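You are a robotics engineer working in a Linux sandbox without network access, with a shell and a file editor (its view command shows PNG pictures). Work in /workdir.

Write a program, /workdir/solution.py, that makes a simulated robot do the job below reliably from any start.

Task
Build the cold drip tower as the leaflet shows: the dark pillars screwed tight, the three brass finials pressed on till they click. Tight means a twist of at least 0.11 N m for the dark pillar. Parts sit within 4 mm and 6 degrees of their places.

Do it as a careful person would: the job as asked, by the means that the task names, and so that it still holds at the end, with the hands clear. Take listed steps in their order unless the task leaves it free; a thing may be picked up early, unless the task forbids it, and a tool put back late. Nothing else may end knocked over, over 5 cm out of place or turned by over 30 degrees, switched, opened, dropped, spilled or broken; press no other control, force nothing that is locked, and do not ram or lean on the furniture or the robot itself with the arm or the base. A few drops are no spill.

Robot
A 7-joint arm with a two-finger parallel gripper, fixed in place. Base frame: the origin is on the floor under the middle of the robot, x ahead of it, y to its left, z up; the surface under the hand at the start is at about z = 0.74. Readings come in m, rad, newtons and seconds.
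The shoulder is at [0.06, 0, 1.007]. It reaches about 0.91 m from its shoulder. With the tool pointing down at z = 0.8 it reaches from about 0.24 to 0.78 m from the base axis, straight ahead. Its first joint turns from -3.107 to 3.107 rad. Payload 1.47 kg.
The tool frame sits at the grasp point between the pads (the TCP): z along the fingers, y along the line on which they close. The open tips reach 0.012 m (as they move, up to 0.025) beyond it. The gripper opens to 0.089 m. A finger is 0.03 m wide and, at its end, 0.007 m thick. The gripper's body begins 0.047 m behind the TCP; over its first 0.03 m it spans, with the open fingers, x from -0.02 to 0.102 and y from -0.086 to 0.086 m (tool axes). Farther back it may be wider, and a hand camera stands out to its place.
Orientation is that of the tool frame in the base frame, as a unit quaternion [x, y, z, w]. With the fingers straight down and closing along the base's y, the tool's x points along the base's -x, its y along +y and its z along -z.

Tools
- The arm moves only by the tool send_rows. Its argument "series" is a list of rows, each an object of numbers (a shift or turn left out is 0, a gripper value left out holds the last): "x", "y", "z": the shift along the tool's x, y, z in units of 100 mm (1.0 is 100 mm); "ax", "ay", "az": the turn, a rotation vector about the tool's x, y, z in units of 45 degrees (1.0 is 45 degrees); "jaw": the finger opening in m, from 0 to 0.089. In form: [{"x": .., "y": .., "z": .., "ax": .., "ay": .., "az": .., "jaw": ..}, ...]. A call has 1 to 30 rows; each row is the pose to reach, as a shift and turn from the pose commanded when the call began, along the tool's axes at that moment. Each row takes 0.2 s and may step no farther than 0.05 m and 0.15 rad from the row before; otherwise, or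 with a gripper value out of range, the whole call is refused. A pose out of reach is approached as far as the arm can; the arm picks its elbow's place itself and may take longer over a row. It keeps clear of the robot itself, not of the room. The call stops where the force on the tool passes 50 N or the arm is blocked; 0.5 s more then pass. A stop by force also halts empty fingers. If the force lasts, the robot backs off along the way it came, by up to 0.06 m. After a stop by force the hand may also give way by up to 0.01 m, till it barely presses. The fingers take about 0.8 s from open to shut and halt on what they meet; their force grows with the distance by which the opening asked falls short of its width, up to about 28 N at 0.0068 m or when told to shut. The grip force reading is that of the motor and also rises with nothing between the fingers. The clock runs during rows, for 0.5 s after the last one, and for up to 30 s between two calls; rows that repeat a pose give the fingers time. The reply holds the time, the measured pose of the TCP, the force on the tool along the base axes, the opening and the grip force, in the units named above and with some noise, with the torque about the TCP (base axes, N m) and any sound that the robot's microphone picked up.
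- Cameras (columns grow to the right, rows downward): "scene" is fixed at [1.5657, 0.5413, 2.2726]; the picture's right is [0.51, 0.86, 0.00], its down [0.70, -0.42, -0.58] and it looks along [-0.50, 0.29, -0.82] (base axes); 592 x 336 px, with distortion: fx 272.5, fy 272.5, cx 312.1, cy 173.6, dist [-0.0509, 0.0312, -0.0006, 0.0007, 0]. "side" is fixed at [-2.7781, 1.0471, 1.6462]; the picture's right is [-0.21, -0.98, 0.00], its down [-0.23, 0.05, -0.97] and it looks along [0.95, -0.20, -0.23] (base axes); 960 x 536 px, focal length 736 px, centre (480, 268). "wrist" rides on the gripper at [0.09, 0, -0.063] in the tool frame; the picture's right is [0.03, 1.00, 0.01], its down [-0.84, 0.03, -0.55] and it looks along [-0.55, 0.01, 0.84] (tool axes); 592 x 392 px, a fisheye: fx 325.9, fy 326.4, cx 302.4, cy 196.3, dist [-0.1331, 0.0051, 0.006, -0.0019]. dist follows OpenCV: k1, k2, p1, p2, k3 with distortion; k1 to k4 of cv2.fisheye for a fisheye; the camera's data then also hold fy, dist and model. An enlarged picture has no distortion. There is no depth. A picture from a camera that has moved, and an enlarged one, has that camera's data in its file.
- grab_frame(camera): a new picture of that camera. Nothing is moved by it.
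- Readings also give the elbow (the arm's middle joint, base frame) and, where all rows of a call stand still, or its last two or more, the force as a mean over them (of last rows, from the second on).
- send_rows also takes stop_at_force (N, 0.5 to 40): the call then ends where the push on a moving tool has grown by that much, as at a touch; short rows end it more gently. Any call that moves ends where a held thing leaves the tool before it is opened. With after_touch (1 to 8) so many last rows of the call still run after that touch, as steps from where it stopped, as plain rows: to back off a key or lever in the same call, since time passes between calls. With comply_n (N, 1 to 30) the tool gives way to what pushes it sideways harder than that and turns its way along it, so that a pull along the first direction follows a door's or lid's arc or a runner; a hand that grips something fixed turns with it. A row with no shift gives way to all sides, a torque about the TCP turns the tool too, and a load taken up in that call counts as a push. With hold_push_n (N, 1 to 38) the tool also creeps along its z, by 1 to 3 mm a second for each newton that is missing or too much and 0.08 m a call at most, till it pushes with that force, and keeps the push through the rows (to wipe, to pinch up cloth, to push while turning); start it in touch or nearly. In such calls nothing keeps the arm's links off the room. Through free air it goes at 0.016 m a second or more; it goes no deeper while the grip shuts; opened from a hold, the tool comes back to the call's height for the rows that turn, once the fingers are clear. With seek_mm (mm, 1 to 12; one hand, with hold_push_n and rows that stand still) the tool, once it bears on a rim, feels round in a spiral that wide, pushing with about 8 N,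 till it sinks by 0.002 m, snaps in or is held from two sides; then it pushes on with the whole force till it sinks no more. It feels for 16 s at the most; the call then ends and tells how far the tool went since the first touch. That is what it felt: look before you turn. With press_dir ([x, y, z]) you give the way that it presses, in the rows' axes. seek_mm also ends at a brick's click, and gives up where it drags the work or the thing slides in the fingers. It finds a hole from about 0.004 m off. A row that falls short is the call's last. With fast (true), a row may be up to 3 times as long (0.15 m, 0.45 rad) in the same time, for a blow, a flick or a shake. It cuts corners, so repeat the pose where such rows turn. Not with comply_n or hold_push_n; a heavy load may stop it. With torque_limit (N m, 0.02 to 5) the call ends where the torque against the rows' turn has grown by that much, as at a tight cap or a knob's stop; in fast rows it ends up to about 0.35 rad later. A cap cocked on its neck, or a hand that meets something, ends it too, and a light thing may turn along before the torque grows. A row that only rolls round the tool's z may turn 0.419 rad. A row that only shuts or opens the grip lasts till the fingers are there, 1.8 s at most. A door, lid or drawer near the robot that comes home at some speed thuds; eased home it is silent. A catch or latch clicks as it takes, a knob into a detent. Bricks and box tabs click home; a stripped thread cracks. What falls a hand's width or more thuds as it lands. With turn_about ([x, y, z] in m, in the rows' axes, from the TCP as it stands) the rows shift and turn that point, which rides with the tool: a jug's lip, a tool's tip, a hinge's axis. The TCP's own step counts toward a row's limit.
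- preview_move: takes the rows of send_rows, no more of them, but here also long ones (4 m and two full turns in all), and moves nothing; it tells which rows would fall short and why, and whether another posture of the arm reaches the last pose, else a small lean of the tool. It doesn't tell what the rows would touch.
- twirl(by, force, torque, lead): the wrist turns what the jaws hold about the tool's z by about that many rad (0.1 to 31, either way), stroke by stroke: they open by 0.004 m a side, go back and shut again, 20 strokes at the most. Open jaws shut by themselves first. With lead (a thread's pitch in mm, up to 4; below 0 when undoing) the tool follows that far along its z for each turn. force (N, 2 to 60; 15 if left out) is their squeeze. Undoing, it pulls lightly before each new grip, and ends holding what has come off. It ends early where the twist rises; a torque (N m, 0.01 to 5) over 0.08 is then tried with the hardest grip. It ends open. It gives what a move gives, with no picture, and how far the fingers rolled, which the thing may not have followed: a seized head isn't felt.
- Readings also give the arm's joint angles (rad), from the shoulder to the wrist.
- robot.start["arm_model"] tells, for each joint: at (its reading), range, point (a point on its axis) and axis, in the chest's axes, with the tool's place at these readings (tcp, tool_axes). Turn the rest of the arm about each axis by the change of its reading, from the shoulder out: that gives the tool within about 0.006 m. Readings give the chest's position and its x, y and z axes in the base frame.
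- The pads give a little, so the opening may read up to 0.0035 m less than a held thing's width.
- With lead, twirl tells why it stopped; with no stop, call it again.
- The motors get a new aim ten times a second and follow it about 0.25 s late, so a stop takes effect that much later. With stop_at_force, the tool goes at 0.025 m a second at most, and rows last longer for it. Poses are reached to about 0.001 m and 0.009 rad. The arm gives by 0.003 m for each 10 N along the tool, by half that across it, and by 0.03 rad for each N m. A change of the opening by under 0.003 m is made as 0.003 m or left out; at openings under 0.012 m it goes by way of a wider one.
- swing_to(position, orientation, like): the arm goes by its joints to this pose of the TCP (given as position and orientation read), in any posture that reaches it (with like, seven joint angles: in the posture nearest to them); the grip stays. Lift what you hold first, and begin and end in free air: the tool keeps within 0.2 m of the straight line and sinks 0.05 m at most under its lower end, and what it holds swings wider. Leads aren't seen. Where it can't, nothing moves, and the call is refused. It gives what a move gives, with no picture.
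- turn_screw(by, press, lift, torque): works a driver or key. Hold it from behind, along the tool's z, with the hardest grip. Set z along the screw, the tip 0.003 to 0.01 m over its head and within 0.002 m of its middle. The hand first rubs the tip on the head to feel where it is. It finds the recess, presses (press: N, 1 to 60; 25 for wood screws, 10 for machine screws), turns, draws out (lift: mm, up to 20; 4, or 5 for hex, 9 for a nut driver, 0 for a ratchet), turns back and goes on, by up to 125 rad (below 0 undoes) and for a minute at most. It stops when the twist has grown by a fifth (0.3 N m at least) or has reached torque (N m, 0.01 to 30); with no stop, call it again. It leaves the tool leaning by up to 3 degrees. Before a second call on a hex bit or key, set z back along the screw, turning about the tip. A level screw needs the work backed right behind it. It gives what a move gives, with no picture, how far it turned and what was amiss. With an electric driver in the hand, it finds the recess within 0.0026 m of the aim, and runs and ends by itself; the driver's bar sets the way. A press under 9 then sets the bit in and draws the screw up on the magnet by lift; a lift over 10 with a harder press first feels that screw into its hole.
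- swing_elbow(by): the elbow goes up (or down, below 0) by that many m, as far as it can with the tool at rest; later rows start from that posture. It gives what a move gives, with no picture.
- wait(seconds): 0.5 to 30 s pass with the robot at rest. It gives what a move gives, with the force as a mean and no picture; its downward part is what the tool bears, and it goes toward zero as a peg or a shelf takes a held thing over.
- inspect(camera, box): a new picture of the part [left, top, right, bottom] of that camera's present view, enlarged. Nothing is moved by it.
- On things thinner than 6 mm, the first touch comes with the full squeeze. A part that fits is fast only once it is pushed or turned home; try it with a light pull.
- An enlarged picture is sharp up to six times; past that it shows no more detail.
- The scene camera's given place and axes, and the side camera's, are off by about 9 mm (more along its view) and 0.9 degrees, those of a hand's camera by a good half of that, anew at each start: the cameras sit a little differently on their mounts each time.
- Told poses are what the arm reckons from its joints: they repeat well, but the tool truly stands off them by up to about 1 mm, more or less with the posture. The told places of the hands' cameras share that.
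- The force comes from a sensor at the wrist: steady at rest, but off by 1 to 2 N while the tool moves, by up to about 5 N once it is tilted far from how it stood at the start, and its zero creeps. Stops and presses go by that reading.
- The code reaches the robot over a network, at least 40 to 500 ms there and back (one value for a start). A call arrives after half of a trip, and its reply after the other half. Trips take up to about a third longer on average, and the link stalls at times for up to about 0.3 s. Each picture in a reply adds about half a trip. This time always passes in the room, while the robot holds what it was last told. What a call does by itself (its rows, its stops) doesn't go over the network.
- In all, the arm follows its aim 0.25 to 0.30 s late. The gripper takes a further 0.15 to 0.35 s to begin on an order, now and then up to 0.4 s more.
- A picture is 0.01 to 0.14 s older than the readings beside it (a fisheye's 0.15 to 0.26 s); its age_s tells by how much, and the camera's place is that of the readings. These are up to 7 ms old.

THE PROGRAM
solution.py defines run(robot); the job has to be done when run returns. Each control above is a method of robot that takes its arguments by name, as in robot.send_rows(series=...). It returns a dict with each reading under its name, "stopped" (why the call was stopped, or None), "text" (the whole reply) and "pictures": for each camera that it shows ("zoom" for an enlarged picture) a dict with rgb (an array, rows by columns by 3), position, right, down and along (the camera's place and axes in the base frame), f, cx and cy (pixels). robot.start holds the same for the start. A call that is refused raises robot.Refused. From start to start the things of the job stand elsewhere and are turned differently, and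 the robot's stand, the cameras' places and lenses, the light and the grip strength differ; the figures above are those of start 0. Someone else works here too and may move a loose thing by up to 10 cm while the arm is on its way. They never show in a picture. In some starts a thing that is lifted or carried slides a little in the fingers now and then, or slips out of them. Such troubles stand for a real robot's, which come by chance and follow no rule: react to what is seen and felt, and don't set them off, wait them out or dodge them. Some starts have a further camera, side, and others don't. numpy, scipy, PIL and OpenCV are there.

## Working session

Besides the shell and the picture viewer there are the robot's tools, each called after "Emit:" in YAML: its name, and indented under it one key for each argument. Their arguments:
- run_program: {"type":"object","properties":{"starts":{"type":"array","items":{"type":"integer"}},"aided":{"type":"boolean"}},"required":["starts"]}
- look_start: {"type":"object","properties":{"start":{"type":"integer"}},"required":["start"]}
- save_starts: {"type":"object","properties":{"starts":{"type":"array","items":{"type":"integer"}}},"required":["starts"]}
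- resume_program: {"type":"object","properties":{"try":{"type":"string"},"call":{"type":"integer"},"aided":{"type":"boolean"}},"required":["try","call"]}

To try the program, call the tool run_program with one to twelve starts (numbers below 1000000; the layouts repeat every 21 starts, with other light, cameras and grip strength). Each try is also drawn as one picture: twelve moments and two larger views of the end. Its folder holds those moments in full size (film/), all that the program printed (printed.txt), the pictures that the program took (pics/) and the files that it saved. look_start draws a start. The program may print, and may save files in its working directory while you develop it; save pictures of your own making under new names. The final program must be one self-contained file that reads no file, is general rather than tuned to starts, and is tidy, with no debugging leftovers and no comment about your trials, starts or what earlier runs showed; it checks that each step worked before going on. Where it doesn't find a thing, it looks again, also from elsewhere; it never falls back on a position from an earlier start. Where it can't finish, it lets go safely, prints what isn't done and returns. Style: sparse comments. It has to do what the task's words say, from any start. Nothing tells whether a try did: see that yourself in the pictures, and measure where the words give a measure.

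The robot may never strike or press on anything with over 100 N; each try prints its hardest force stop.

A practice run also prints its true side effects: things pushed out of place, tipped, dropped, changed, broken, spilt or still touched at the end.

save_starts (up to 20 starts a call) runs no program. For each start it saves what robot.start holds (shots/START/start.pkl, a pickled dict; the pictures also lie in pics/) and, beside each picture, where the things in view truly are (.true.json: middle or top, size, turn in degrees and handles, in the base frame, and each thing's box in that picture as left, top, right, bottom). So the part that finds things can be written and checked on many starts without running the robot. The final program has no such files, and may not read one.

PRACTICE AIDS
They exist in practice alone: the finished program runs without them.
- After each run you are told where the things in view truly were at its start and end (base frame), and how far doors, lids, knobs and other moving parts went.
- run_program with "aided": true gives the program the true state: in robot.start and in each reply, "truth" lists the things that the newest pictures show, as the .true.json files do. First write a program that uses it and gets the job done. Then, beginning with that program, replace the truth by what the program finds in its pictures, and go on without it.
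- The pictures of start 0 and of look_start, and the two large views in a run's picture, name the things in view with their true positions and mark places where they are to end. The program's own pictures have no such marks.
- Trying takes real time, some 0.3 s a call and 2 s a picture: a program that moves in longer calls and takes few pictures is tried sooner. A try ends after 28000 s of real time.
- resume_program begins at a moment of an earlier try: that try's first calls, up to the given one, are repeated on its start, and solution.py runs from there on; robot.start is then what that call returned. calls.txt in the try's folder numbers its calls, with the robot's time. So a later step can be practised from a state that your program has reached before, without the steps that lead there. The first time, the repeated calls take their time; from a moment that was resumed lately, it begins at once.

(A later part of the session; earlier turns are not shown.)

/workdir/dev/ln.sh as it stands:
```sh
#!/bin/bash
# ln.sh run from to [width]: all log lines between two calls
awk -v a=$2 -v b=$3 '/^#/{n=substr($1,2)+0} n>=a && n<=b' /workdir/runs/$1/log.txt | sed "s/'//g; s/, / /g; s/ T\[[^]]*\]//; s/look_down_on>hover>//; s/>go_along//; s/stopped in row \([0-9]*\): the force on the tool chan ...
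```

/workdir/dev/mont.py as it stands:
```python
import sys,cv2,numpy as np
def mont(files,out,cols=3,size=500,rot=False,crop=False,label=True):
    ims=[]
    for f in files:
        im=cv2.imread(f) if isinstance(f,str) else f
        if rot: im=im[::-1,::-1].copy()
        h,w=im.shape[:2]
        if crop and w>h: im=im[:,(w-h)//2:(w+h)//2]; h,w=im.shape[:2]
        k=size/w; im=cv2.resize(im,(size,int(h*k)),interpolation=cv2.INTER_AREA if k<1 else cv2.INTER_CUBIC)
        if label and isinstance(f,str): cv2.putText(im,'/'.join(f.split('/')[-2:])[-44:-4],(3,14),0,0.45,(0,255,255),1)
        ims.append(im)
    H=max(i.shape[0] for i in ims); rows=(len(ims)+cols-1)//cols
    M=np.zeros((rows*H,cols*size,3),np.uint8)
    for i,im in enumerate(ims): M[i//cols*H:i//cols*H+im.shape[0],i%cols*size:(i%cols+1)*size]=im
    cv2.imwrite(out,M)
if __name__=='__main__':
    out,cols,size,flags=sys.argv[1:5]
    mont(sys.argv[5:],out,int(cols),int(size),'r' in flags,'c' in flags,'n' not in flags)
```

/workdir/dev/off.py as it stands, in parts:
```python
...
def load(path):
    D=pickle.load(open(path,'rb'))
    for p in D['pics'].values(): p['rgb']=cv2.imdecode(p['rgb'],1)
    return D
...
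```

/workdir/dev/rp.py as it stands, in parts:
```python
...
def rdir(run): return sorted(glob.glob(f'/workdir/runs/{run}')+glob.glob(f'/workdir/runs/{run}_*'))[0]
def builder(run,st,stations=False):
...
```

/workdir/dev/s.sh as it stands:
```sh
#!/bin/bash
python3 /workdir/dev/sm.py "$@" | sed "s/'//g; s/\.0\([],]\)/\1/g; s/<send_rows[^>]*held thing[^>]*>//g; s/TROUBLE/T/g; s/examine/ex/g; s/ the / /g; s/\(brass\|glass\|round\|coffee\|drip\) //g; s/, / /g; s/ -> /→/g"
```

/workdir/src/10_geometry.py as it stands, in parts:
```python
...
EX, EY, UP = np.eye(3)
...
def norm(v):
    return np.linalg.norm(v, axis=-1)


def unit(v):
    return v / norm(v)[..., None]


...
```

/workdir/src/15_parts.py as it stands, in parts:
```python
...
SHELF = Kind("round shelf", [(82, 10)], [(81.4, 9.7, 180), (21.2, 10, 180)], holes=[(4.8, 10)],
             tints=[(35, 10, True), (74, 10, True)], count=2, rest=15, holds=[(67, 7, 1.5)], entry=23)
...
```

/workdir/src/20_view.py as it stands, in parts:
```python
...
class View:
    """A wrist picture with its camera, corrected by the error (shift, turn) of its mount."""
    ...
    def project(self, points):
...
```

```bash
cd /workdir && dev/s.sh 029 | cut -c1-2500; cat dev/hooks.py; cat dev/mk.sh; cat dev/drops.py; cat dev/rp.py
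```

```text
029_start13 s1.0764 stock s1.0735 |1dar 4.1 tw17.6! |2dar 3.3 tw17.4! |3dar 3.2 tw17.8! |4car -0.6 |5she h165:0.84/2.7 -1.1 |6tub -0.6 |7bas <T 204 a finger met something on way to basket> cNone <ex 223 basket (0.89 [353,-218,786] 0)→(0.91 [357,-270,785] 0)> -0.4 |8pal 0.5 |9pal 0.4 |10pal 1.5 |11she 0.6 |12fin 4.3 snap@20 |13fin 4.0 snap@20 |14fin 3.5 snap@20 |15cup 0.7 |16glo 1.2 |17cov 2.1 2.2 <END 501> 

029_start14 s1.0487 stock s1.0481 |1dar 3.5 tw15.8! |2dar 3.1 tw15.4! |3dar 3.4 tw15.4! |4car 1.0 |5she 1.2 |6tub 0.5 |7bas 0.6 |8pal <ex 231 finial (0.82 [679,-69,745] 85)→(0.93 [680,-70,746] 87)> <T 237 finial cannot be gripped where it is> <ex 254 finial (0.93 [663,-46,746] 87)→(0.95 [677,-33,746] 88)> <T 261 finial cannot be gripped where it is> <ex 278 finial (0.95 [670,-4,746] 88)→(0.96 [669,-8,745] 85)> <T 285 finial cannot be gripped where it is> <ex 305 finial (1 [653,37,745] 85)→(0.92 [652,37,745] 87)> <T 311 finial cannot be gripped where it is> 0.4 |9pal 0.7 |10pal 0.6 |11she m382pal:T0.95/2.7 1.3 |12fin m424she:T0.63/3.9 5.8 5.8 snap@20 |13fin <grasp 449 finial lean 0.30 pitch 1.22 w 20> <T 453 a finger met something on way to finial> <grasp 463 finial lean 0.30 pitch 1.22 w 20> <T 469 a finger met something on way to finial> <grasp 479 finial lean 0.30 pitch 1.22 w 20> <T 483 a finger met something on way to finial> <grasp 493 finial lean 0.30 pitch 1.22 w 20> <T 497 a finger met something on way to finial> <grasp 507 finial lean 0.30 pitch 1.22 w 20> <T 511 a finger met something on way to finial> <grasp 521 finial lean 0.30 pitch 1.22 w 20> <T 525 a finger met something on way to finial> <grasp 535 finial lean 0.30 pitch 1.22 w 20> <T 539 a finger met something on way to finial> <grasp 549 finial lean 0.30 pitch 1.22 w 20> <T 555 a finger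 met something on way to finial> <grasp 565 finial lean 0.30 pitch 1.22 w 20> <T 569 a finger met something on way to finial> <grasp 579 finial lean 0.30 pitch 1.22 w 20> <T 586 a finger met something on way to finial> <grasp 596 finial lean 0.30 pitch 1.22 w 20> <T 600 a finger met something on way to finial> <END 603> 

029_start17 s1.0155 stock s1.0133 |1dar 2.5 tw18.5 tw0.5! |2dar 2.5 tw18.3 tw0.5! |3dar 10.0 8.9 8.9 9.4 2.6 tw18.5 tw0.4! |4car c.69 -2.3 |5she -2.5 |6tub -1.4 |7bas c.63 -2.2 m244bas:T0.51/0.9 |8pal -1.2 |9pal 0.0 |10pal -0.7 |11she m308pal:T0.95/2.3 -2.4 |12fin cNone <ex 340 finial (0.76 [574,206,759] 85)→(0.9 [575,204,758] 84)> m354she:F0.76/0.0 <T 354 tower is not where it was> m362she:F0.0/0.0 -0.4 snap@20 |13fin 0.6 snap@28 |14fin 2.2 snap@20 |15cup cNone <ex 468 cup (0.59 [389,-522,799] 0)→(0.75 [389,-522,798] 0)> -2.0 |16glo -1.2 |17cov 1.3 <END 534> 

029_start19 s1.0479 stock s1.0482 |1dar 4.6 tw18.3 tw3.6! |2dar 4.2 tw18.3 tw5.4! |3dar 4.4 tw18.5 tw3.2! |4car -1.5 |5she -1.1 |6tub -1.1 |7bas c.65 -0.8 |8pal 0.3 |9pal -0.0 |10pal 0.1 |11she -1.3 |12fin 1.8 snap@28 |13fin 2.8 snap@28 |14fin 0.5 snap@28 |15cup cNone <ex 437 cup (0.6 [563,-438,790] 0)→(0.7 [564,-438,789] 1)> <T 445 cup slipped from fingers> <SLIP 445 cup h 50 d 374 w 37> <ex 473 cup (0.59 [567,-444,780] 17)→(0.8 [564,-438,789] 0)> -0.4 |16glo -0.8 |17cov 0.3 <END 542> 

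029_start7 s0.9599 stock s0.9615 |1dar 3.4 tw17.8! |2dar 3.6 tw17.6! |3dar 4.2 tw17.6! |4car h144:0.95/2.9 2.7 2.5 |5she <T 167 shelf slipped from fingers> <SLIP 167 shelf h 46 d 342 w 54> <ex 193 shelf (0.81 [388,118,758] 0)→(0.91 [389,117,756] 0)> 2.2 2.2 |6tub cNone <ex 234 tube (0.57 [331,-94,777] 0)→(0.85 [332,-95,778] 0)> 1.8 m255tub:T0.59/0.8 |7bas 1.2 |8pal 0.0 |9pal 0.3 |10pal h332:0.84/22.0 3.8 3.8 m342pal:T0.83/2.3 |11she 1.2 |12fin thud thud stopped in row 12: @#378 <T 378 finial slipped from fingers> <SLIP 378 finial h 316 d 177 w 0> <ex 411 finial (0.49 [588,-125,759] 110)→None [(0.37 [590,-124,747] 105)]> <ex 430 finial (0.46 [541,-114,757] 36)→None [(0.26 [549,-113,746] 94)]> <ex 438 finial (0.42 [311,121,747] 0)→(0.93 [307,122,746] 86)> 1.2 snap@20 |13fin -0.2 snap@28 |14fin -0.5 snap@20 |15cup c.62 h560:0.88/2.8 2.1 2.1 |16glo 0.8 |17cov 0.9 <END 618> 


# ======== practice hooks
import pickle, time, traceback, os
np.set_printoptions(suppress=True, linewidth=200)
_f = lambda v, k=1e3, n=1: str(np.round(np.asarray(v, float) * k, n).tolist()).replace(' ', '')
class _Robot:
    def __init__(s, r): s.r = r; s.start = r.start; s.Refused = r.Refused; s.n = 0; s.truth = r.start.get('truth'); s.log = open('log.txt', 'w')
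    def __getattr__(s, name):
        def call(**k):
            s.n += 1
            r = getattr(s.r, name)(**k)
            if r.get('truth'): s.truth = r['truth']
            who = '>'.join(f.name for f in traceback.extract_stack()[:-1] if f.name in _NAMES)[-44:]
            if name == 'preview_move' and ('short by' in r['text']): _say('  preview', s.n, r['text'][:160])
            if 'position' in r:
                std = ('time_s', 'position', 'orientation', 'force', 'torque', 'grip_', 'joint', 'elbow', 'chest', 'mean force', 'truth')
                extra = ' '.join(l for l in r['text'].split('\n') if not l.startswith(std))
                opts = {a: b for a, b in k.items() if a not in ('series', 'press_dir', 'position', 'orientation', 'like')}
                print(f"#{s.n} {r['time_s']:.0f}s {who} {name if name != 'send_rows' else len(k['series'])} {opts or ''} p{_f(r['position'])} F{_f(r.get('mean force', r['force']), 1)} T{_f(r['torque'], 1, 2)} w{r['grip_width']*1e3:.1f} q{_f(r['joint angles'], 1)} {extra[:260]}", file=s.log, flush=True)
                if name == 'twirl' or 'heard' in extra or 'reach' in extra or (r['stopped'] and 'stop_at_force' not in k): _say('  ' + name, s.n, k.get('hold_push_n', ''), _f(r['force'], 1), extra[:120])
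            return r
        return call
_NAMES = {n for c in (Builder, Eye, Hand) for n in vars(c)} - {'build', 'install', 'follow', 'line'}
_R = None
def _say(*a):
    print(*a, file=_R.log, flush=True)
def _draw(v, parts, name):
    im = np.asarray(v.picture['rgb'])[..., ::-1].copy(); im[v.clear < 0.5, 0] = 120
    for p in parts:
        for u in outline(p, v, 3)[0][0]:
            if abs(u).max() < 5000: cv2.circle(im, tuple(int(x) for x in np.round(u * 8)), 7, (255, 0, 255), -1, cv2.LINE_AA, 3)
    cv2.imwrite(f'v{_R.n:04d}_{name}.jpg', im)
def _wrap(cls, name, after):
    old = getattr(cls, name)
    def new(self, *a, **k):
        pre = copy.deepcopy(a[0].foot) if a and isinstance(a[0], Part) else copy.copy(getattr(getattr(self, 'hand', None), 'held', None))
        r = old(self, *a, **k); after(self, r, pre, *a); return r
    setattr(cls, name, new)
def _view(s, v, pre, p):
    s.last = v; v.file = os.path.abspath(f'p{_R.n:04d}.pkl')
    q = dict(p); q['rgb'] = cv2.imencode('.png', p['rgb'])[1]
    pickle.dump(dict(q, pose=s.hand.pose, jaw=s.hand.opening, q=s.hand.joints, mount=s.mount, state=_state(s.room, s, s.hand)), open(f'p{_R.n:04d}.pkl', 'wb'))
_short = lambda p: p.kind.name.split()[0 if 'pillar' in p.kind.name else -1]
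_last = [0]; _refine = refine
def refine(*a, **k):
    r = _refine(*a, **k); _last[0] = r.score; return r
_D = lambda p: p and (round(float(p.score), 2), _f(p.middle, 1e3, 0), int(np.degrees(p.tilt)))
def _seek(s, r, pre, *a):
    _say('  seek', _R.n, 'done')
def _strays(s, r, pre, *a):
    _say('  strays', _R.n, [_D(p) for p in r])
_views = []; _hunt = hunt
def hunt(p, v, *a):
    r = _hunt(p, v, *a); _views[:] = [v, r]; return r
def _examine(s, r, pre, p, *a):
    _draw(s.last, [r] if r else _views[1][:1] if _views else [], 'exam_' + _short(p)); _say('  examine', _R.n, _short(p), _D(p), '->', _D(r), '' if r or not _views else [_D(x) for x in _views[1][:1]]); _views.clear()
def _confirm(s, r, pre, p, *a):
    _draw(s.last, [r or p], 'see_' + _short(p)); _say('  confirm', _R.n, _short(p), r and (round(float(r.score), 2), _f(r.middle), 'moved', _f(r.foot - pre), 'axis', _f(r.axis, 1, 3)))
def _measure(s, r, pre, p, *a):
    r, p = bool(r), r or p.placed(p.foot, score=_last[0])
    _draw(s.last, [p], 'tower_' + _short(p)); _say('  measure', _R.n, _short(p), r, round(float(p.score), 2), _f(p.foot), 'moved', _f(p.foot - pre), 'axis', _f(p.axis[:2], 1, 3), 'spin', _f(bearing(p.axes[:, 0]), 57.3))
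def _held(s, r, pre, *a):
    h = s.hand.held; _draw(s.last, [h.carried(s.hand.pose)], 'held_' + _short(h)); _say('  held', _R.n, _short(h), round(float(h.score), 2), 'foot moved', _f(h.foot - pre.foot), 'turned', _f(turn_of(h.axes @ pre.axes.T), 1, 3))
def _stock(s, r, pre, *a):
    _say('  stock', [(_short(p), round(float(p.score), 2), _f(p.middle[:2], 1e3, 0)) for p in s.room.loose])
def _cal(s, r, pre, *a):
    _say('  cal', len(a[1]), _f(s.mount), 'base', _f(r.foot), round(r.size * 1e3, 4))
_P = lambda p: p and (p.kind.name, p.size, p.foot, p.axes, p.score)
_K = {k.name: k for k in KIT + [BASE]}
_U = lambda t: t and Part(_K[t[0]], *t[1:])
def _state(room, eye, hand):
    return dict(table=room.table, fixtures=room.fixtures, loose=[_P(p) for p in room.loose], tower=[_P(p) for p in room.tower], mount=eye.mount, neutral=eye.neutral, held=_P(hand.held), aim=hand.aim, n=_R.n, homes=[_P(p) for p in room.homes], stations=[(pose, os.path.basename(v.file)) for pose, v in eye.stations])
for _n, _a in (('view', _view), ('confirm', _confirm), ('measure', _measure), ('measure_held', _held), ('take_stock', _stock), ('seek', _seek), ('strays', _strays), ('examine', _examine), ('calibrate', _cal)): _wrap(Eye, _n, _a)
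_grasp = Builder.grasp
def _grasped(s, p, pose, w):
    h = p.seen_from(pose); lean = angle_between(pose[1][:, 2], -UP); pitch = np.arctan2(h.axis[0], -h.axis[2])
    if lean > 0.2 or p.lying and p.kind is not FINIAL: _say('  grasp', _R.n, _short(p), f'lean {lean:.2f} pitch {pitch:.2f} w {w*1e3:.0f}')
    return _grasp(s, p, pose, w)
Builder.grasp = _grasped
_note = Hand.note
def _noted(s, r):
    try: _note(s, r)
    except Trouble:
        p = s.load[0]; _say('  SLIP', _R.n, _short(p), f'h {(p.bottom - s.room.table)*1e3:.0f} d {norm((p.foot - s.room.tower[0].foot)[:2])*1e3:.0f} w {s.opening*1e3:.0f}'); raise
Hand.note = _noted
_al = Builder.aligned
def _aligned(s, t):
    s.hand.goal = _al(s, t); return s.hand.goal
Builder.aligned = _aligned
_feel = Hand.feel
def _felt(s, *a, **k):
    r = _feel(s, *a, **k)
    if traceback.extract_stack()[-2].name == 'lower': _say('  lowered', _R.n, r, _f(s.pose[0] - s.goal[0]), 'F', _f(s.reading['force'], 1))
    return r
Hand.feel = _felt
_init = Trouble.__init__
def _trouble(s, *a): _init(s, *a); _say('  TROUBLE', _R.n, *a)
Trouble.__init__ = _trouble
class _Stop(BaseException): pass
_install = Builder.install
def _inst(s, seat):
    k = len(s.room.tower)
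    pickle.dump(_state(s.room, s.eye, s.hand), open(f'state{k}.pkl', 'wb')); _say(f'STEP {k} {seat.kind.name} after call {_R.n} cpu {time.process_time():.0f}')
    if k > _LAST: raise _Stop
    return _install(s, seat)
Builder.install = _inst
_run = run
def run(robot):
    global _R
    _R = _Robot(robot)
    try:
        if _RESUME:
            st = pickle.load(open(_RESUME, 'rb')); first = pickle.load(open(os.path.dirname(_RESUME) + '/start.pkl', 'rb')); now = _R.start; _R.start = first
            pickle.dump(first, open('start.pkl', 'wb'))
            def survey(eye):
                room, hand = eye.room, eye.hand; hand.note(now); _R.n = st['n']
                room.table, room.fixtures, room.loose, room.tower = st['table'], st['fixtures'], [_U(p) for p in st['loose']], [_U(p) for p in st['tower']]
                eye.mount, eye.neutral, hand.held, hand.aim = st['mount'], st['neutral'], _U(st['held']), st['aim']; eye.lens.remount(eye.mount)
                room.homes = [_U(p) for p in st['homes']]
                for pose, name in st['stations']:
                    p = pickle.load(open(os.path.dirname(_RESUME) + '/' + name, 'rb')); pickle.dump(p, open(name, 'wb')); p['rgb'] = cv2.imdecode(p['rgb'], 1)
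                    eye.stations.append((pose, View(p, eye.mount))); eye.stations[-1][1].file = name
            Eye.survey = survey
        else:
            pickle.dump(dict(robot.start), open('start.pkl', 'wb'))
        _run(_R); _say('END', _R.n)
    except _Stop: pass
    except Exception: _say(traceback.format_exc()); print(traceback.format_exc().splitlines()[-1])
#!/bin/bash
# [DROP=p] mk.sh LAST [try step]
cd /workdir
R=None; [ -n "$2" ] && R="'/workdir/runs/$2/state$3.pkl'" && grep "^STEP $3 " runs/$2/log.txt
( cat src/*.py; echo; echo "_LAST=$1; _RESUME=$R; _DROP=${DROP:-0}"; cat dev/hooks.py; [ -n "$DROP" ] && cat dev/drops.py ) > solution.py; python3 -c "exec(open('solution.py').read())"

# ======== practice: open the fingers somewhere on the way
_rng = np.random.default_rng(int(time.time())); _left = [None]; _dropped = set()
_put = Builder.put
def _putting(s, seat):
    k = len(s.room.tower)
    _left[0] = int(_rng.integers(0, 36)) if k not in _dropped and _rng.random() < _DROP else None; _dropped.add(k)
    try: return _put(s, seat)
    finally: _left[0] = None
Builder.put = _putting
_follow = Hand.follow
def _following(s, poses, jaw=None, **k):
    if _left[0] is None or not s.held or traceback.extract_stack()[-2].name != 'travel': return _follow(s, poses, jaw, **k)
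    n = _left[0]
    if s.held.kind in GLASS: n = min([n] + [max(i - 2, 0) for i, p in enumerate(poses) if s.held.carried(p).bottom > s.room.table + 0.1])
    if n >= len(poses): _left[0] -= len(poses); return _follow(s, poses, jaw, **k)
    _left[0] = None; poses = poses + poses[-1:] * 3; first = max(0, n - 24)
    if first: _follow(s, poses[:first])
    rows = s.rows(poses[first:n + 3]); rows[n - first]['jaw'] = min(OPEN, s.opening + 0.01)
    s.note(_R.send_rows(series=rows)); _say('  DROP'); s.grip(min(OPEN, s.opening + 0.02)); s.grip(0)
    return False
Hand.follow = _following
exec(open('/workdir/dev/off.py').read())
_U=lambda t:t and Part(KINDS[t[0]],*t[1:]); _say=print
_f = lambda v, k=1e3, n=1: str(np.round(np.asarray(v, float) * k, n).tolist()).replace(' ', '')
def rdir(run): return sorted(glob.glob(f'/workdir/runs/{run}')+glob.glob(f'/workdir/runs/{run}_*'))[0]
def builder(run,st,stations=False):
    class R: start=pickle.load(open(rdir(run)+'/start.pkl','rb'))
    if isinstance(st,int): st=pickle.load(open(rdir(run)+f'/state{st}.pkl','rb'))
    b=Builder(R); room,eye,hand=b.room,b.eye,b.hand
    room.table, room.fixtures, room.loose, room.tower = st['table'], st['fixtures'], [_U(p) for p in st['loose']], [_U(p) for p in st['tower']]
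    eye.mount, eye.neutral, hand.held, hand.aim = st['mount'], st['neutral'], _U(st['held']), st['aim']; eye.lens.remount(eye.mount); hand.pose=hand.aim
    room.homes=[_U(p) for p in st.get('homes',[])]
    for pose,name in st.get('stations',[]) if stations else []:
        p=pickle.load(open(rdir(run)+'/'+name,'rb')); p['rgb']=cv2.imdecode(p['rgb'],1); eye.stations.append((pose,View(p,eye.mount)))
    return b
def replay(run,n):
    p=pickle.load(open(rdir(run)+f'/p{n:04d}.pkl','rb')); p['rgb']=cv2.imdecode(p['rgb'],1); b=builder(run,p['state'])
    b.hand.pose,b.hand.opening,b.hand.joints=p['pose'],p['jaw'],p['q']; b.v=b.eye.view(p); b.eye.zoom=lambda *a,**k:b.v; b.eye.frame=lambda:b.v
    return b
```

```bash
cd /workdir && dev/ln.sh 029_start14 440 470 260; ls runs/029_start14 | grep -E '^v04[4-6]'; cat dev/pic.py
```

```text
#440 1122s fetch>locate>travel>grip 2  p[573.1,-107.4,1125.6] F[2.3,0.0,-0.5] w88.8 q[0.4,0.3,-0.1,1.8,-1.4,1.8,2.1] 
#441 1124s fetch>locate>travel>swing swing_to  p[531.5,-89.8,1121.5] F[1.2,-0.5,-0.2] w88.8 q[0.2,0.2,-0.1,1.5,-0.7,1.8,2.3] 
#442 1125s fetch>locate>travel>swing swing_to  p[539.7,17.0,1215.2] F[0.8,-0.5,0.6] w88.8 q[0.1,0.2,-0.1,1.1,0.0,1.9,2.5] 
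#443 1127s fetch>locate>travel>swing swing_to  p[646.0,20.2,936.3] F[1.1,-0.6,0.2] w88.8 q[0.1,0.7,-0.0,1.1,-0.1,1.6,2.6] 
#444 1128s fetch>locate>travel 3  p[646.4,21.0,816.0] F[1.1,-0.1,0.4] w88.8 q[0.1,0.8,-0.0,1.3,-0.1,1.3,2.7] 
  confirm 445 finial (0.95 [627.0,3.2,745.5] moved [-4.8,-11.3,-0.0] axis [0.646,0.762,0.05])
#446 1132s fetch>locate>travel 2  p[645.5,21.0,889.4] F[0.8,-0.4,0.1] w88.8 q[0.1,0.7,-0.0,1.3,-0.1,1.5,2.7] 
#447 1137s fetch>locate>travel>swing swing_to  p[636.3,14.3,936.1] F[0.9,-0.2,0.0] w88.8 q[0.5,0.7,-0.6,1.3,0.1,1.5,-0.9] 
#448 1138s fetch>locate>travel 3  p[636.5,14.3,816.0] F[0.9,-0.3,0.1] w88.8 q[0.5,0.8,-0.6,1.5,0.2,1.2,-0.9] 
  confirm 449 finial (1.0 [629.0,3.7,745.5] moved [2.0,0.5,0.0] axis [0.647,0.761,0.05])
  grasp 449 finial lean 0.30 pitch 1.22 w 20
#450 1142s fetch>pick>grasp>hover>travel>grip 2  p[636.2,14.7,815.9] F[1.0,-0.6,0.2] w35.5 q[0.5,0.8,-0.6,1.5,0.2,1.2,-0.9] 
#451 1143s fetch>pick>grasp>hover>travel>swing swing_to  p[638.0,14.6,815.7] F[0.7,-0.5,0.0] w35.5 q[0.5,0.8,-0.6,1.5,0.2,1.2,-0.9] 
#452 1146s fetch>pick>grasp>settle 7 {5} p[638.2,14.8,787.9] F[1.3,-0.2,-0.3] w35.5 q[0.5,0.8,-0.6,1.5,0.2,1.1,-0.9] 
#453 1148s fetch>pick>grasp>feel 7 {4} p[638.9,14.7,776.5] F[1.0,-0.4,0.0] w35.5 q[0.5,0.8,-0.6,1.5,0.2,1.1,-0.9] touch5
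  TROUBLE 453 a finger met something on the way to the brass finial
#454 1149s recover>release>grip 2  p[637.9,14.7,776.9] F[0.9,-0.3,0.1] w35.5 q[0.5,0.8,-0.6,1.5,0.2,1.1,-0.9] 
#455 1150s recover>release 4  p[638.4,14.8,797.3] F[0.6,-0.3,0.0] w35.5 q[0.5,0.8,-0.6,1.5,0.2,1.2,-0.9] 
#456 1153s recover>check_tower>go>travel 6  p[638.2,14.8,999.9] F[0.9,-0.4,0.2] w35.5 q[0.5,0.7,-0.6,1.1,0.1,1.6,-0.9] 
#457 1155s recover>check_tower>go>travel>grip 2  p[638.2,14.7,999.4] F[0.7,-0.4,-0.1] w88.3 q[0.5,0.7,-0.6,1.1,0.1,1.6,-0.9] 
#458 1158s recover>check_tower>go>travel>swing swing_to  p[472.0,-89.5,1268.7] F[1.2,-0.6,0.0] w88.3 q[-0.2,-0.3,-0.0,1.5,-0.0,1.6,0.1] 
  measure 460 shelf True 0.92 [504.7,-118.6,1024.8] moved [-0.1,-0.2,0.0] axis [0.0,0.0] spin 0.7
#461 1161s fetch>locate>travel>swing swing_to  p[638.7,15.4,1016.4] F[1.1,-0.5,-0.3] w88.3 q[0.5,0.7,-0.6,1.1,0.1,1.7,-0.9] 
#462 1163s fetch>locate>travel 5  p[638.3,14.1,816.5] F[1.3,0.3,0.3] w88.3 q[0.5,0.8,-0.6,1.5,0.2,1.2,-0.9] 
  confirm 463 finial (1.0 [629.2,4.2,745.4] moved [0.2,0.5,-0.0] axis [0.647,0.761,0.05])
  grasp 463 finial lean 0.30 pitch 1.22 w 20
#464 1167s fetch>pick>grasp>hover>travel>grip 2  p[638.0,14.5,816.4] F[1.1,-0.1,-0.2] w35.5 q[0.5,0.8,-0.6,1.5,0.2,1.2,-0.9] 
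#465 1168s fetch>pick>grasp>hover>travel>swing swing_to  p[637.9,15.5,816.3] F[0.7,0.2,-0.3] w35.5 q[0.5,0.8,-0.6,1.5,0.2,1.2,-0.9] 
#466 1170s fetch>pick>grasp>settle 7 {5} p[638.4,15.8,787.7] F[1.3,0.0,-0.3] w35.5 q[0.5,0.8,-0.6,1.5,0.2,1.1,-0.9] 
#467 1172s fetch>pick>grasp>settle 2  p[638.5,14.3,788.0] F[1.3,-0.3,-0.1] w35.5 q[0.5,0.8,-0.6,1.5,0.2,1.1,-0.9] 
#468 1173s fetch>pick>grasp>settle 2  p[638.5,15.6,787.2] F[0.7,-0.5,-0.4] w35.5 q[0.5,0.8,-0.6,1.5,0.2,1.1,-0.9] 
#469 1175s fetch>pick>grasp>feel 7 {4} p[638.8,15.7,776.1] F[0.9,-0.1,0.0] w35.5 q[0.5,0.8,-0.6,1.5,0.2,1.1,-0.9] touch5
  TROUBLE 469 a finger met something on the way to the brass finial
#470 1176s recover>release>grip 2  p[639.0,15.6,776.5] F[0.9,-0.0,-0.2] w35.5 q[0.5,0.8,-0.6,1.5,0.2,1.1,-0.9] 
v0445_see_finial.jpg
v0449_see_finial.jpg
v0460_tower_shelf.jpg
v0463_see_finial.jpg
import sys,glob,pickle,cv2
sys.path.insert(0,'/workdir/dev')
from mont import mont
# pic.py cols size run:call ...   (overlay if there is one, else the raw picture)
ims=[]
for a in sys.argv[3:]:
    if ':' in a: r,a=a.split(':')
    n=int(a); d=glob.glob(f'/workdir/runs/{r}')[0]; f=glob.glob(f'{d}/v{n:04d}*')
    if not f: n=max(k for k in [int(x[-8:-4]) for x in glob.glob(f'{d}/p*.pkl')] if k<=n)
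    im=cv2.imread(f[-1]) if f else cv2.imdecode(pickle.load(open(f'{d}/p{n:04d}.pkl','rb'))['rgb'],1)[...,::-1].copy()
    h,w=im.shape[:2]
    if h>w: im=cv2.copyMakeBorder(im,0,0,0,h-w,0)
    cv2.putText(im,f'{r} {n}',(4,22),0,0.8,(0,255,255),2); ims.append(im)
mont(ims,'/tmp/a.png',int(sys.argv[1]),int(sys.argv[2]))
```

```bash
cd /workdir && python3 dev/pic.py 3 480 029_start14:231 254 305 445 449 463; ls runs/029_start14 | grep -v -E '^(p|v)[0-9]|state'; dev/ln.sh 029_start14 222 262 200
```

```text
calls.txt
film
film.png
log.txt
pics
printed.txt
solution.py
start.pkl
#223 633s fetch>clear_the_way>locate>examine>go>travel 2  p[662.6,-111.8,1020.7] F[0.6,0.2,0.3] w88.8 q[-0.2,0.4,-0.1,1.3,0.1,1.3,2.2] 
#224 636s clear_the_way>locate>examine>go>travel>swing swing_to  p[721.1,-88.1,947.6] F[0.8,-0.5,0.4] w88.8 q[-0.2,0.9,0.0,0.8,0.0,1.6,0.8] 
#226 638s fetch>clear_the_way>locate>examine>go>travel 1  p[721.3,-88.4,955.8] F[0.7,-0.2,0.3] w88.8 q[-0.2,0.9,0.0,0.7,0.0,1.6,0.8] 
#227 640s clear_the_way>locate>examine>go>travel>swing swing_to  p[659.4,-24.5,1085.7] F[1.3,-0.3,-0.2] w88.8 q[-0.0,0.5,0.0,1.0,-0.0,1.6,-0.7] 
#228 642s clear_the_way>locate>examine>go>travel>swing swing_to  p[698.3,-26.5,948.2] F[0.6,-0.2,0.2] w88.8 q[-0.0,0.7,-0.0,1.1,-0.1,1.4,-0.7] 
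#230 645s clear_the_way>locate>examine>go>travel>swing swing_to  p[638.3,-46.9,948.3] F[1.0,0.0,0.2] w88.8 q[-0.1,0.3,0.0,1.7,-0.1,1.1,-2.2] 
  examine 231 finial (0.82 [679.0,-69.0,745.0] 85) -> (0.93 [680.0,-70.0,746.0] 87) 
#232 660s lear_the_way>pick>draw_out>hover>travel>grip 2  p[638.5,-46.9,948.3] F[0.8,0.1,0.2] w0.0 q[-0.1,0.3,0.0,1.7,-0.1,1.1,-2.2] 
#233 662s ear_the_way>pick>draw_out>hover>travel>swing swing_to  p[701.9,-104.7,905.0] F[0.4,-0.5,0.2] w0.0 q[-0.3,0.8,0.0,1.0,0.2,1.4,-2.0] 
#234 664s tch>clear_the_way>pick>draw_out>hover>travel 3  p[702.9,-104.7,786.6] F[0.6,-0.2,0.4] w0.0 q[-0.3,0.9,0.0,1.1,0.3,1.2,-2.1] 
#235 667s fetch>clear_the_way>pick>draw_out>feel 14 {2} p[702.7,-104.9,765.3] F[0.6,-0.4,1.0] w0.0 q[-0.3,1.0,0.0,1.1,0.3,1.2,-2.1] touch14
#236 672s fetch>clear_the_way>pick>draw_out>feel 14 {8} p[672.5,-64.8,765.1] F[1.7,-0.3,1.9] w0.0 q[-0.2,0.8,0.0,1.4,0.3,1.0,-2.1] 
#237 674s fetch>clear_the_way>pick>draw_out 4  p[671.7,-64.8,783.5] F[0.7,-0.2,0.4] w0.0 q[-0.2,0.8,0.0,1.4,0.3,1.1,-2.1] 
  TROUBLE 237 the brass finial cannot be gripped where it is
#238 676s recover>release>grip 2  p[671.9,-64.9,783.8] F[0.4,-0.7,0.5] w71.2 q[-0.2,0.8,0.0,1.4,0.3,1.1,-2.1] 
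#239 678s recover>release 4  p[672.4,-65.2,804.0] F[0.4,-0.6,0.5] w71.2 q[-0.2,0.8,0.0,1.4,0.3,1.1,-2.1] 
#240 679s recover>check_tower>go>travel 3  p[671.8,-65.1,902.0] F[0.3,-0.2,0.1] w71.2 q[-0.2,0.6,0.0,1.3,0.3,1.3,-2.0] 
#241 681s recover>check_tower>go>travel>grip 2  p[672.2,-65.1,902.9] F[0.3,0.1,0.2] w88.8 q[-0.2,0.6,0.0,1.3,0.3,1.3,-2.0] 
#242 684s recover>check_tower>go>travel>swing swing_to  p[541.8,-106.1,1122.5] F[0.3,-0.2,0.1] w88.8 q[-0.1,0.1,-0.1,1.5,0.0,1.6,0.0] 
  measure 244 shelf True 0.92 [504.7,-118.4,878.1] moved [0.0,-0.2,0.0] axis [0.0,-0.0] spin 1.1
#245 689s clear_the_way>locate>examine>go>travel>swing swing_to  p[647.4,-89.8,948.4] F[0.7,-0.3,0.5] w88.8 q[-0.1,0.4,-0.1,1.6,0.1,1.1,2.1] 
#247 692s clear_the_way>locate>examine>go>travel>swing swing_to  p[704.6,-64.6,949.4] F[-0.1,-0.2,0.2] w88.8 q[-0.1,0.8,0.0,1.0,0.1,1.5,0.7] 
#249 694s fetch>clear_the_way>locate>examine>go>travel 2  p[705.5,-64.6,1020.7] F[0.4,-0.5,-0.3] w88.8 q[-0.1,0.9,0.0,0.6,0.1,1.8,0.8] 
#250 697s clear_the_way>locate>examine>go>travel>swing swing_to  p[679.6,-2.0,988.8] F[1.2,0.0,0.1] w88.8 q[0.0,0.6,0.0,1.1,-0.1,1.5,-0.7] 
#251 698s fetch>clear_the_way>locate>examine>go>travel 1  p[679.7,-2.9,950.0] F[1.0,-0.1,-0.3] w88.8 q[0.0,0.6,0.0,1.2,-0.1,1.4,-0.7] 
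#253 702s clear_the_way>locate>examine>go>travel>swing swing_to  p[620.8,-25.7,948.5] F[0.8,0.1,0.3] w88.8 q[-0.1,0.3,0.0,1.8,-0.1,1.0,-2.2] 
  examine 254 finial (0.93 [663.0,-46.0,746.0] 87) -> (0.95 [677.0,-33.0,746.0] 88) 
#255 717s lear_the_way>pick>draw_out>hover>travel>grip 2  p[620.7,-25.7,948.7] F[1.0,0.3,0.2] w0.0 q[-0.1,0.3,0.0,1.8,-0.1,1.0,-2.2] 
#256 723s ear_the_way>pick>draw_out>hover>travel>swing swing_to  p[681.5,-50.8,911.9] F[1.2,-0.2,0.1] w0.0 q[-0.0,0.6,-0.1,1.4,0.0,1.2,2.0] 
#257 725s tch>clear_the_way>pick>draw_out>hover>travel 1  p[682.4,-51.0,872.1] F[1.1,0.0,0.5] w0.0 q[-0.0,0.6,-0.1,1.5,0.0,1.1,2.0] 
#258 732s fetch>clear_the_way>pick>draw_out>feel 30 {2} p[682.4,-50.6,813.0] F[0.6,0.4,0.4] w0.0 q[-0.1,0.7,-0.0,1.5,0.0,0.9,2.0] 
#259 736s fetch>clear_the_way>pick>draw_out>feel 19 {2} p[682.5,-51.0,779.6] F[1.3,-0.1,1.1] w0.0 q[-0.1,0.7,-0.0,1.5,0.0,0.9,2.0] touch19
#260 740s fetch>clear_the_way>pick>draw_out>feel 14 {8} p[669.7,-2.0,780.8] F[1.5,0.0,3.9] w0.0 q[0.0,0.7,-0.0,1.6,0.0,0.8,2.1] 
#261 742s fetch>clear_the_way>pick>draw_out 4  p[668.7,-2.5,798.1] F[1.0,-0.2,0.1] w0.0 q[0.0,0.7,-0.0,1.6,0.0,0.9,2.1] 
  TROUBLE 261 the brass finial cannot be gripped where it is
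#262 745s recover>release>grip 2  p[668.9,-2.5,798.3] F[1.0,-0.2,0.0] w71.2 q[0.0,0.7,-0.0,1.6,0.0,0.9,2.1] 
```

View /tmp/a.png

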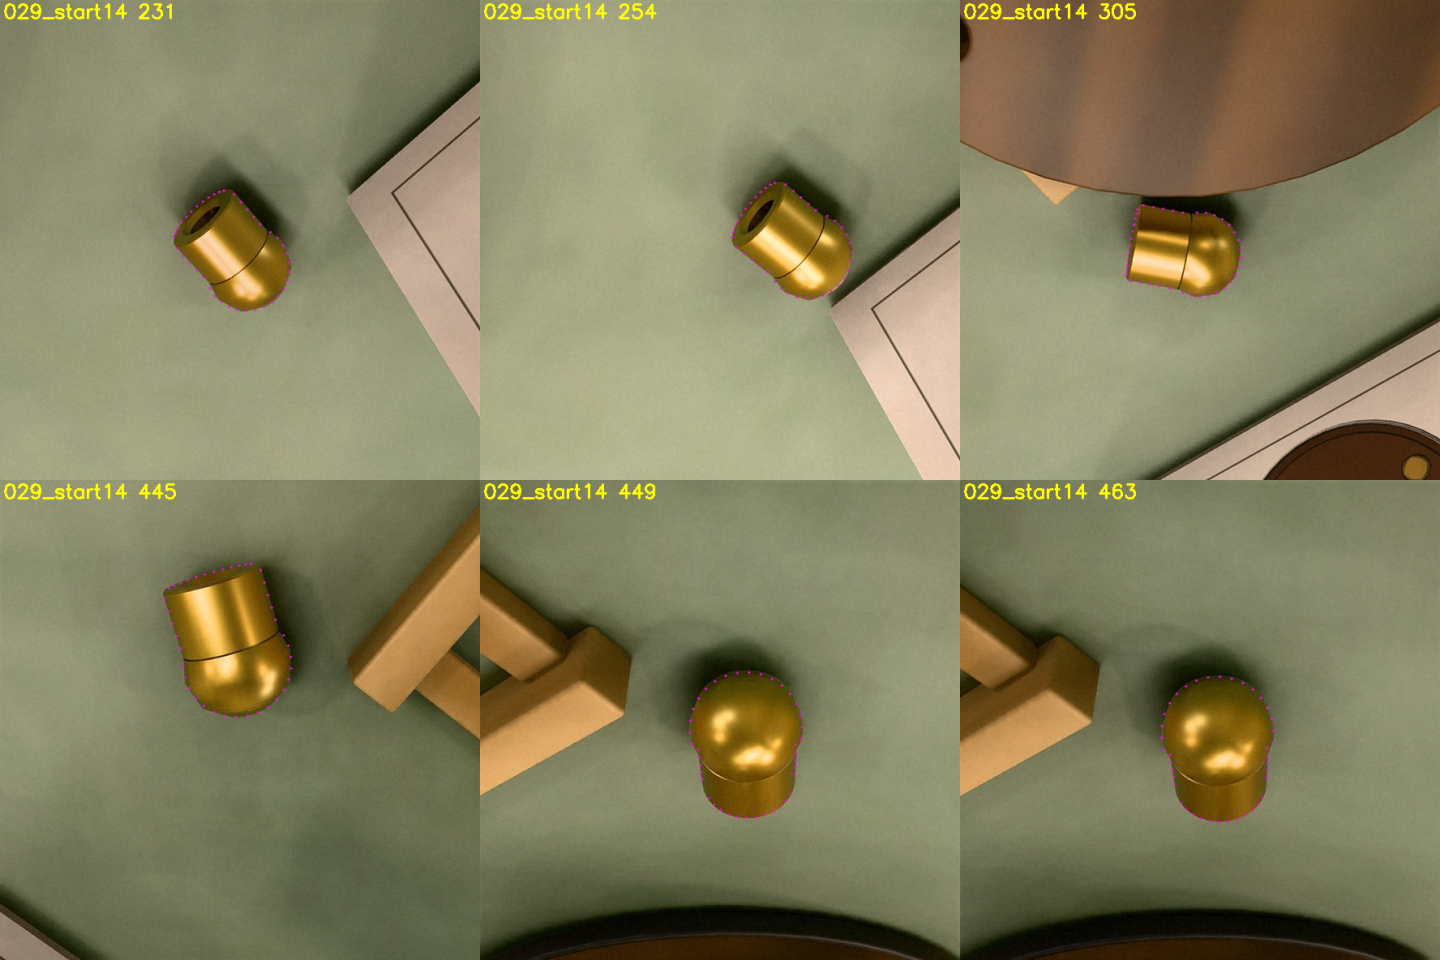

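```bash
cd /workdir && cat dev/off.py | head -40; cat dev/t_map.py; ls runs | grep -E 'start(14|35)$'; python3 - <<'E'
import json,glob
for s in (14,35):
    d=json.load(open(sorted(glob.glob(f'shots/{s}/pics/*scene*.true.json'))[0]))
    for t in (d if isinstance(d,list) else d.get('things',d)):
        print(s,{k:v for k,v in t.items() if k!='box'})
    break
E
```

```text
import pickle,glob,sys,time,json,os
sys.path.insert(0,'/workdir/dev')
for f in sorted(glob.glob('/workdir/src/*.py')): exec(compile(open(f).read(),f,'exec'))
from mont import mont
np.set_printoptions(suppress=True,linewidth=200)
def load(path):
    D=pickle.load(open(path,'rb'))
    for p in D['pics'].values(): p['rgb']=cv2.imdecode(p['rgb'],1)
    return D
def mkview(p,mount=np.zeros(6)):
    v=View(p,mount); b=finger_balls(p['jaw']); b=np.vstack([b,b*[1,-1,1,1]]); b[:,:3]=p['pose'][0]+b[:,:3]@p['pose'][1].T; b[:,3]+=0.003; v.hide(b); v.joints=np.array(p['q']); return v
def draw(v,parts,k=1):
    im=np.asarray(v.picture['rgb'])[...,::-1].copy(); im[v.clear<0.5]//=2; im[v.clear<0.5,0]+=60
    im=cv2.resize(im,None,fx=k,fy=k,interpolation=cv2.INTER_CUBIC)
    for p in parts:
        px=(outline(p,v,3)[0][0]+0.5)*k-0.5
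        for u in px:
            if abs(u).max()<5000: cv2.circle(im,tuple(int(x) for x in np.round(u*8)),6,(255,0,255),-1,cv2.LINE_AA,3)
    return im
KINDS={k.name:k for k in [BASE,DARK,PALE,CARAFE,SHELF,TUBE,BASKET,CUP,GLOBE,COVER,FINIAL]}
# which dropped poses can be gripped / raked
exec(open('/workdir/dev/rp.py').read())
rng=np.random.default_rng(0); ims=[]
for a in sys.argv[2:]:
    r,st=a.split(':'); b=builder(r,int(st)); room=b.room; seat=b.seats()[0]; kind=seat.kind; target=seat.target()
    home=next(p for p in room.loose if p.kind is kind); room.loose.remove(home); cy=room.cylinders(); n=0; C={}
    im=np.full((600,600,3),255,np.uint8); c0=room.tower[0].foot; px=lambda p:tuple(int(x) for x in (300-(p[1]-c0[1])*750,300-(p[0]-c0[0])*750))
    for c in cy[1:]: cv2.line(im,px(c[:3]),px(c[:3]+c[6]*c[3:6]),(200,200,200),max(1,int(1500*c[7])))
    cv2.line(im,px(c0),px(b.hand.arm.shoulder),(0,0,0),1); T=0
    while n<int(sys.argv[1]):
        spot=at_height(c0+(home.middle-c0)*max(0,rng.uniform(-0.3,1))+rng.normal(size=3)*0.07,room.table); ax=np.sin(kind.on_side)*heading(rng.uniform(0,6.3))+np.cos(kind.on_side)*UP
        p=home.resting(spot,UP if kind is SHELF else ax)
        if clearance(p.balls(),cy[1:])<0: continue
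        n+=1; room.loose.append(p); t0=time.time(); g=b.plan_grip(p)
        res=('grip' if abs(b.hand.posture(g[0],cy)[2])<0.1 else 'elbow') if g else 'none'
        if not g and (s:=b.plan_stroke(p)): res='rake' if s[0][0][2]<room.table+0.04 else 'top'; cv2.arrowedLine(im,px(s[0][0]),px(s[0][0]+s[1]),(0,0,0),1)
        T=max(T,time.time()-t0); room.loose.remove(p); C[res]=C.get(res,0)+1
        cv2.line(im,px(p.foot),px(p.top),dict(grip=(0,180,0),elbow=(200,200,0),rake=(255,0,0),top=(255,0,255),none=(0,0,255))[res],4)
    print(a,kind.name,C,round(T,1)); cv2.putText(im,a+kind.name,(4,22),0,0.7,(0,0,0),2); ims.append(im)
mont(ims,'/tmp/a.png',3,560)
011_start35
028_start14
029_start14
14 {'name': 'tower base', 'centre': [0.506, -0.12, 0.756], 'size': [0.189, 0.189, 0.037], 'yaw': 151.0, 'tilt': 0, 'foot_top_z': [0.737, 0.774]}
14 {'name': 'glass carafe', 'centre': [0.361, -0.036, 0.786], 'size': [0.076, 0.076, 0.097], 'yaw': -90.0, 'tilt': 0, 'foot_top_z': [0.737, 0.834]}
14 {'name': 'round shelf', 'centre': [0.386, 0.146, 0.756], 'size': [0.172, 0.172, 0.011], 'yaw': -45.0, 'tilt': 0, 'foot_top_z': [0.751, 0.762]}
14 {'name': 'round shelf', 'centre': [0.574, 0.108, 0.756], 'size': [0.172, 0.172, 0.011], 'yaw': -56.0, 'tilt': 0, 'foot_top_z': [0.751, 0.762]}
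14 {'name': 'glass tube', 'centre': [0.213, -0.409, 0.782], 'size': [0.059, 0.059, 0.089], 'yaw': -7.0, 'tilt': 0, 'foot_top_z': [0.737, 0.827]}
14 {'name': 'coffee basket', 'centre': [0.683, -0.237, 0.774], 'size': [0.059, 0.059, 0.074], 'yaw': -111.0, 'tilt': 0, 'foot_top_z': [0.737, 0.811]}
14 {'name': 'pale pillar', 'centre': [0.575, -0.328, 0.838], 'size': [0.022, 0.022, 0.159], 'yaw': -156.0, 'tilt': 0, 'foot_top_z': [0.758, 0.917]}
14 {'name': 'pale pillar', 'centre': [0.542, -0.364, 0.838], 'size': [0.022, 0.022, 0.159], 'yaw': 103.0, 'tilt': 0, 'foot_top_z': [0.758, 0.917]}
14 {'name': 'pale pillar', 'centre': [0.539, -0.413, 0.838], 'size': [0.022, 0.022, 0.159], 'yaw': 162.0, 'tilt': 0, 'foot_top_z': [0.758, 0.917]}
14 {'name': 'brass drip cup', 'centre': [0.471, -0.494, 0.789], 'size': [0.053, 0.053, 0.053], 'yaw': 85.0, 'tilt': 0, 'foot_top_z': [0.763, 0.815]}
14 {'name': 'glass globe', 'centre': [0.632, 0.388, 0.792], 'size': [0.094, 0.089, 0.108], 'yaw': -155.0, 'tilt': 0, 'foot_top_z': [0.737, 0.846]}
14 {'name': 'globe cover', 'centre': [0.394, 0.327, 0.755], 'size': [0.061, 0.061, 0.035], 'yaw': 129.0, 'tilt': 0, 'foot_top_z': [0.737, 0.772]}
14 {'name': 'dark pillar', 'centre': [0.527, -0.289, 0.822], 'size': [0.022, 0.022, 0.148], 'yaw': 46.0, 'tilt': 0, 'foot_top_z': [0.748, 0.896]}
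14 {'name': 'dark pillar', 'centre': [0.501, -0.347, 0.822], 'size': [0.022, 0.022, 0.148], 'yaw': 126.0, 'tilt': 0, 'foot_top_z': [0.748, 0.896]}
14 {'name': 'dark pillar', 'centre': [0.476, -0.404, 0.822], 'size': [0.022, 0.022, 0.148], 'yaw': -100.0, 'tilt': 0, 'foot_top_z': [0.748, 0.896]}
14 {'name': 'brass finial', 'centre': [0.54, 0.307, 0.747], 'size': [0.02, 0.02, 0.025], 'yaw': -78.0, 'tilt': 86, 'foot_top_z': [0.736, 0.758]}
```

```bash
cd /workdir && cat > dev/ortho.py <<'E'
exec(open('/workdir/dev/rp.py').read())
def ortho(v,c,half,n=480):
    t=np.linspace(half,-half,n); P=c+t[:,None,None]*EX+t[None,:,None]*EY
    return cv2.remap(np.asarray(v.picture['rgb'])[...,::-1].copy(),v.project(P).astype(np.float32),None,cv2.INTER_CUBIC)
def best(run,c,first):
    out=[]
    for f in sorted(glob.glob(rdir(run)+'/p*.pkl')):
        if int(f[-8:-4])<first: continue
        p=pickle.load(open(f,'rb'))
        if p.get('model')!='fisheye': continue
        d=c-p['position']; out.append((unit(d)@p['along']-norm(d),f))
    p=pickle.load(open(max(out)[1],'rb')); p['rgb']=cv2.imdecode(p['rgb'],1); return View(p,p['mount'])
if __name__=='__main__':
    ims=[]
    for run,first in (('029_start7',379),('029_start14',440),('029_start19',445)):
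        b=builder(run,12)
        for h in [h for h in b.room.homes if h.kind is SHELF]:
            im=ortho(best(run,h.foot,first),h.foot,0.12); cv2.circle(im,(240,240),int(h.radius/0.12*240),(255,0,255),1); ims.append(im)
    mont(ims,'/tmp/a.png',3,400)
E
python3 dev/ortho.py
```

```text
(no output)
```

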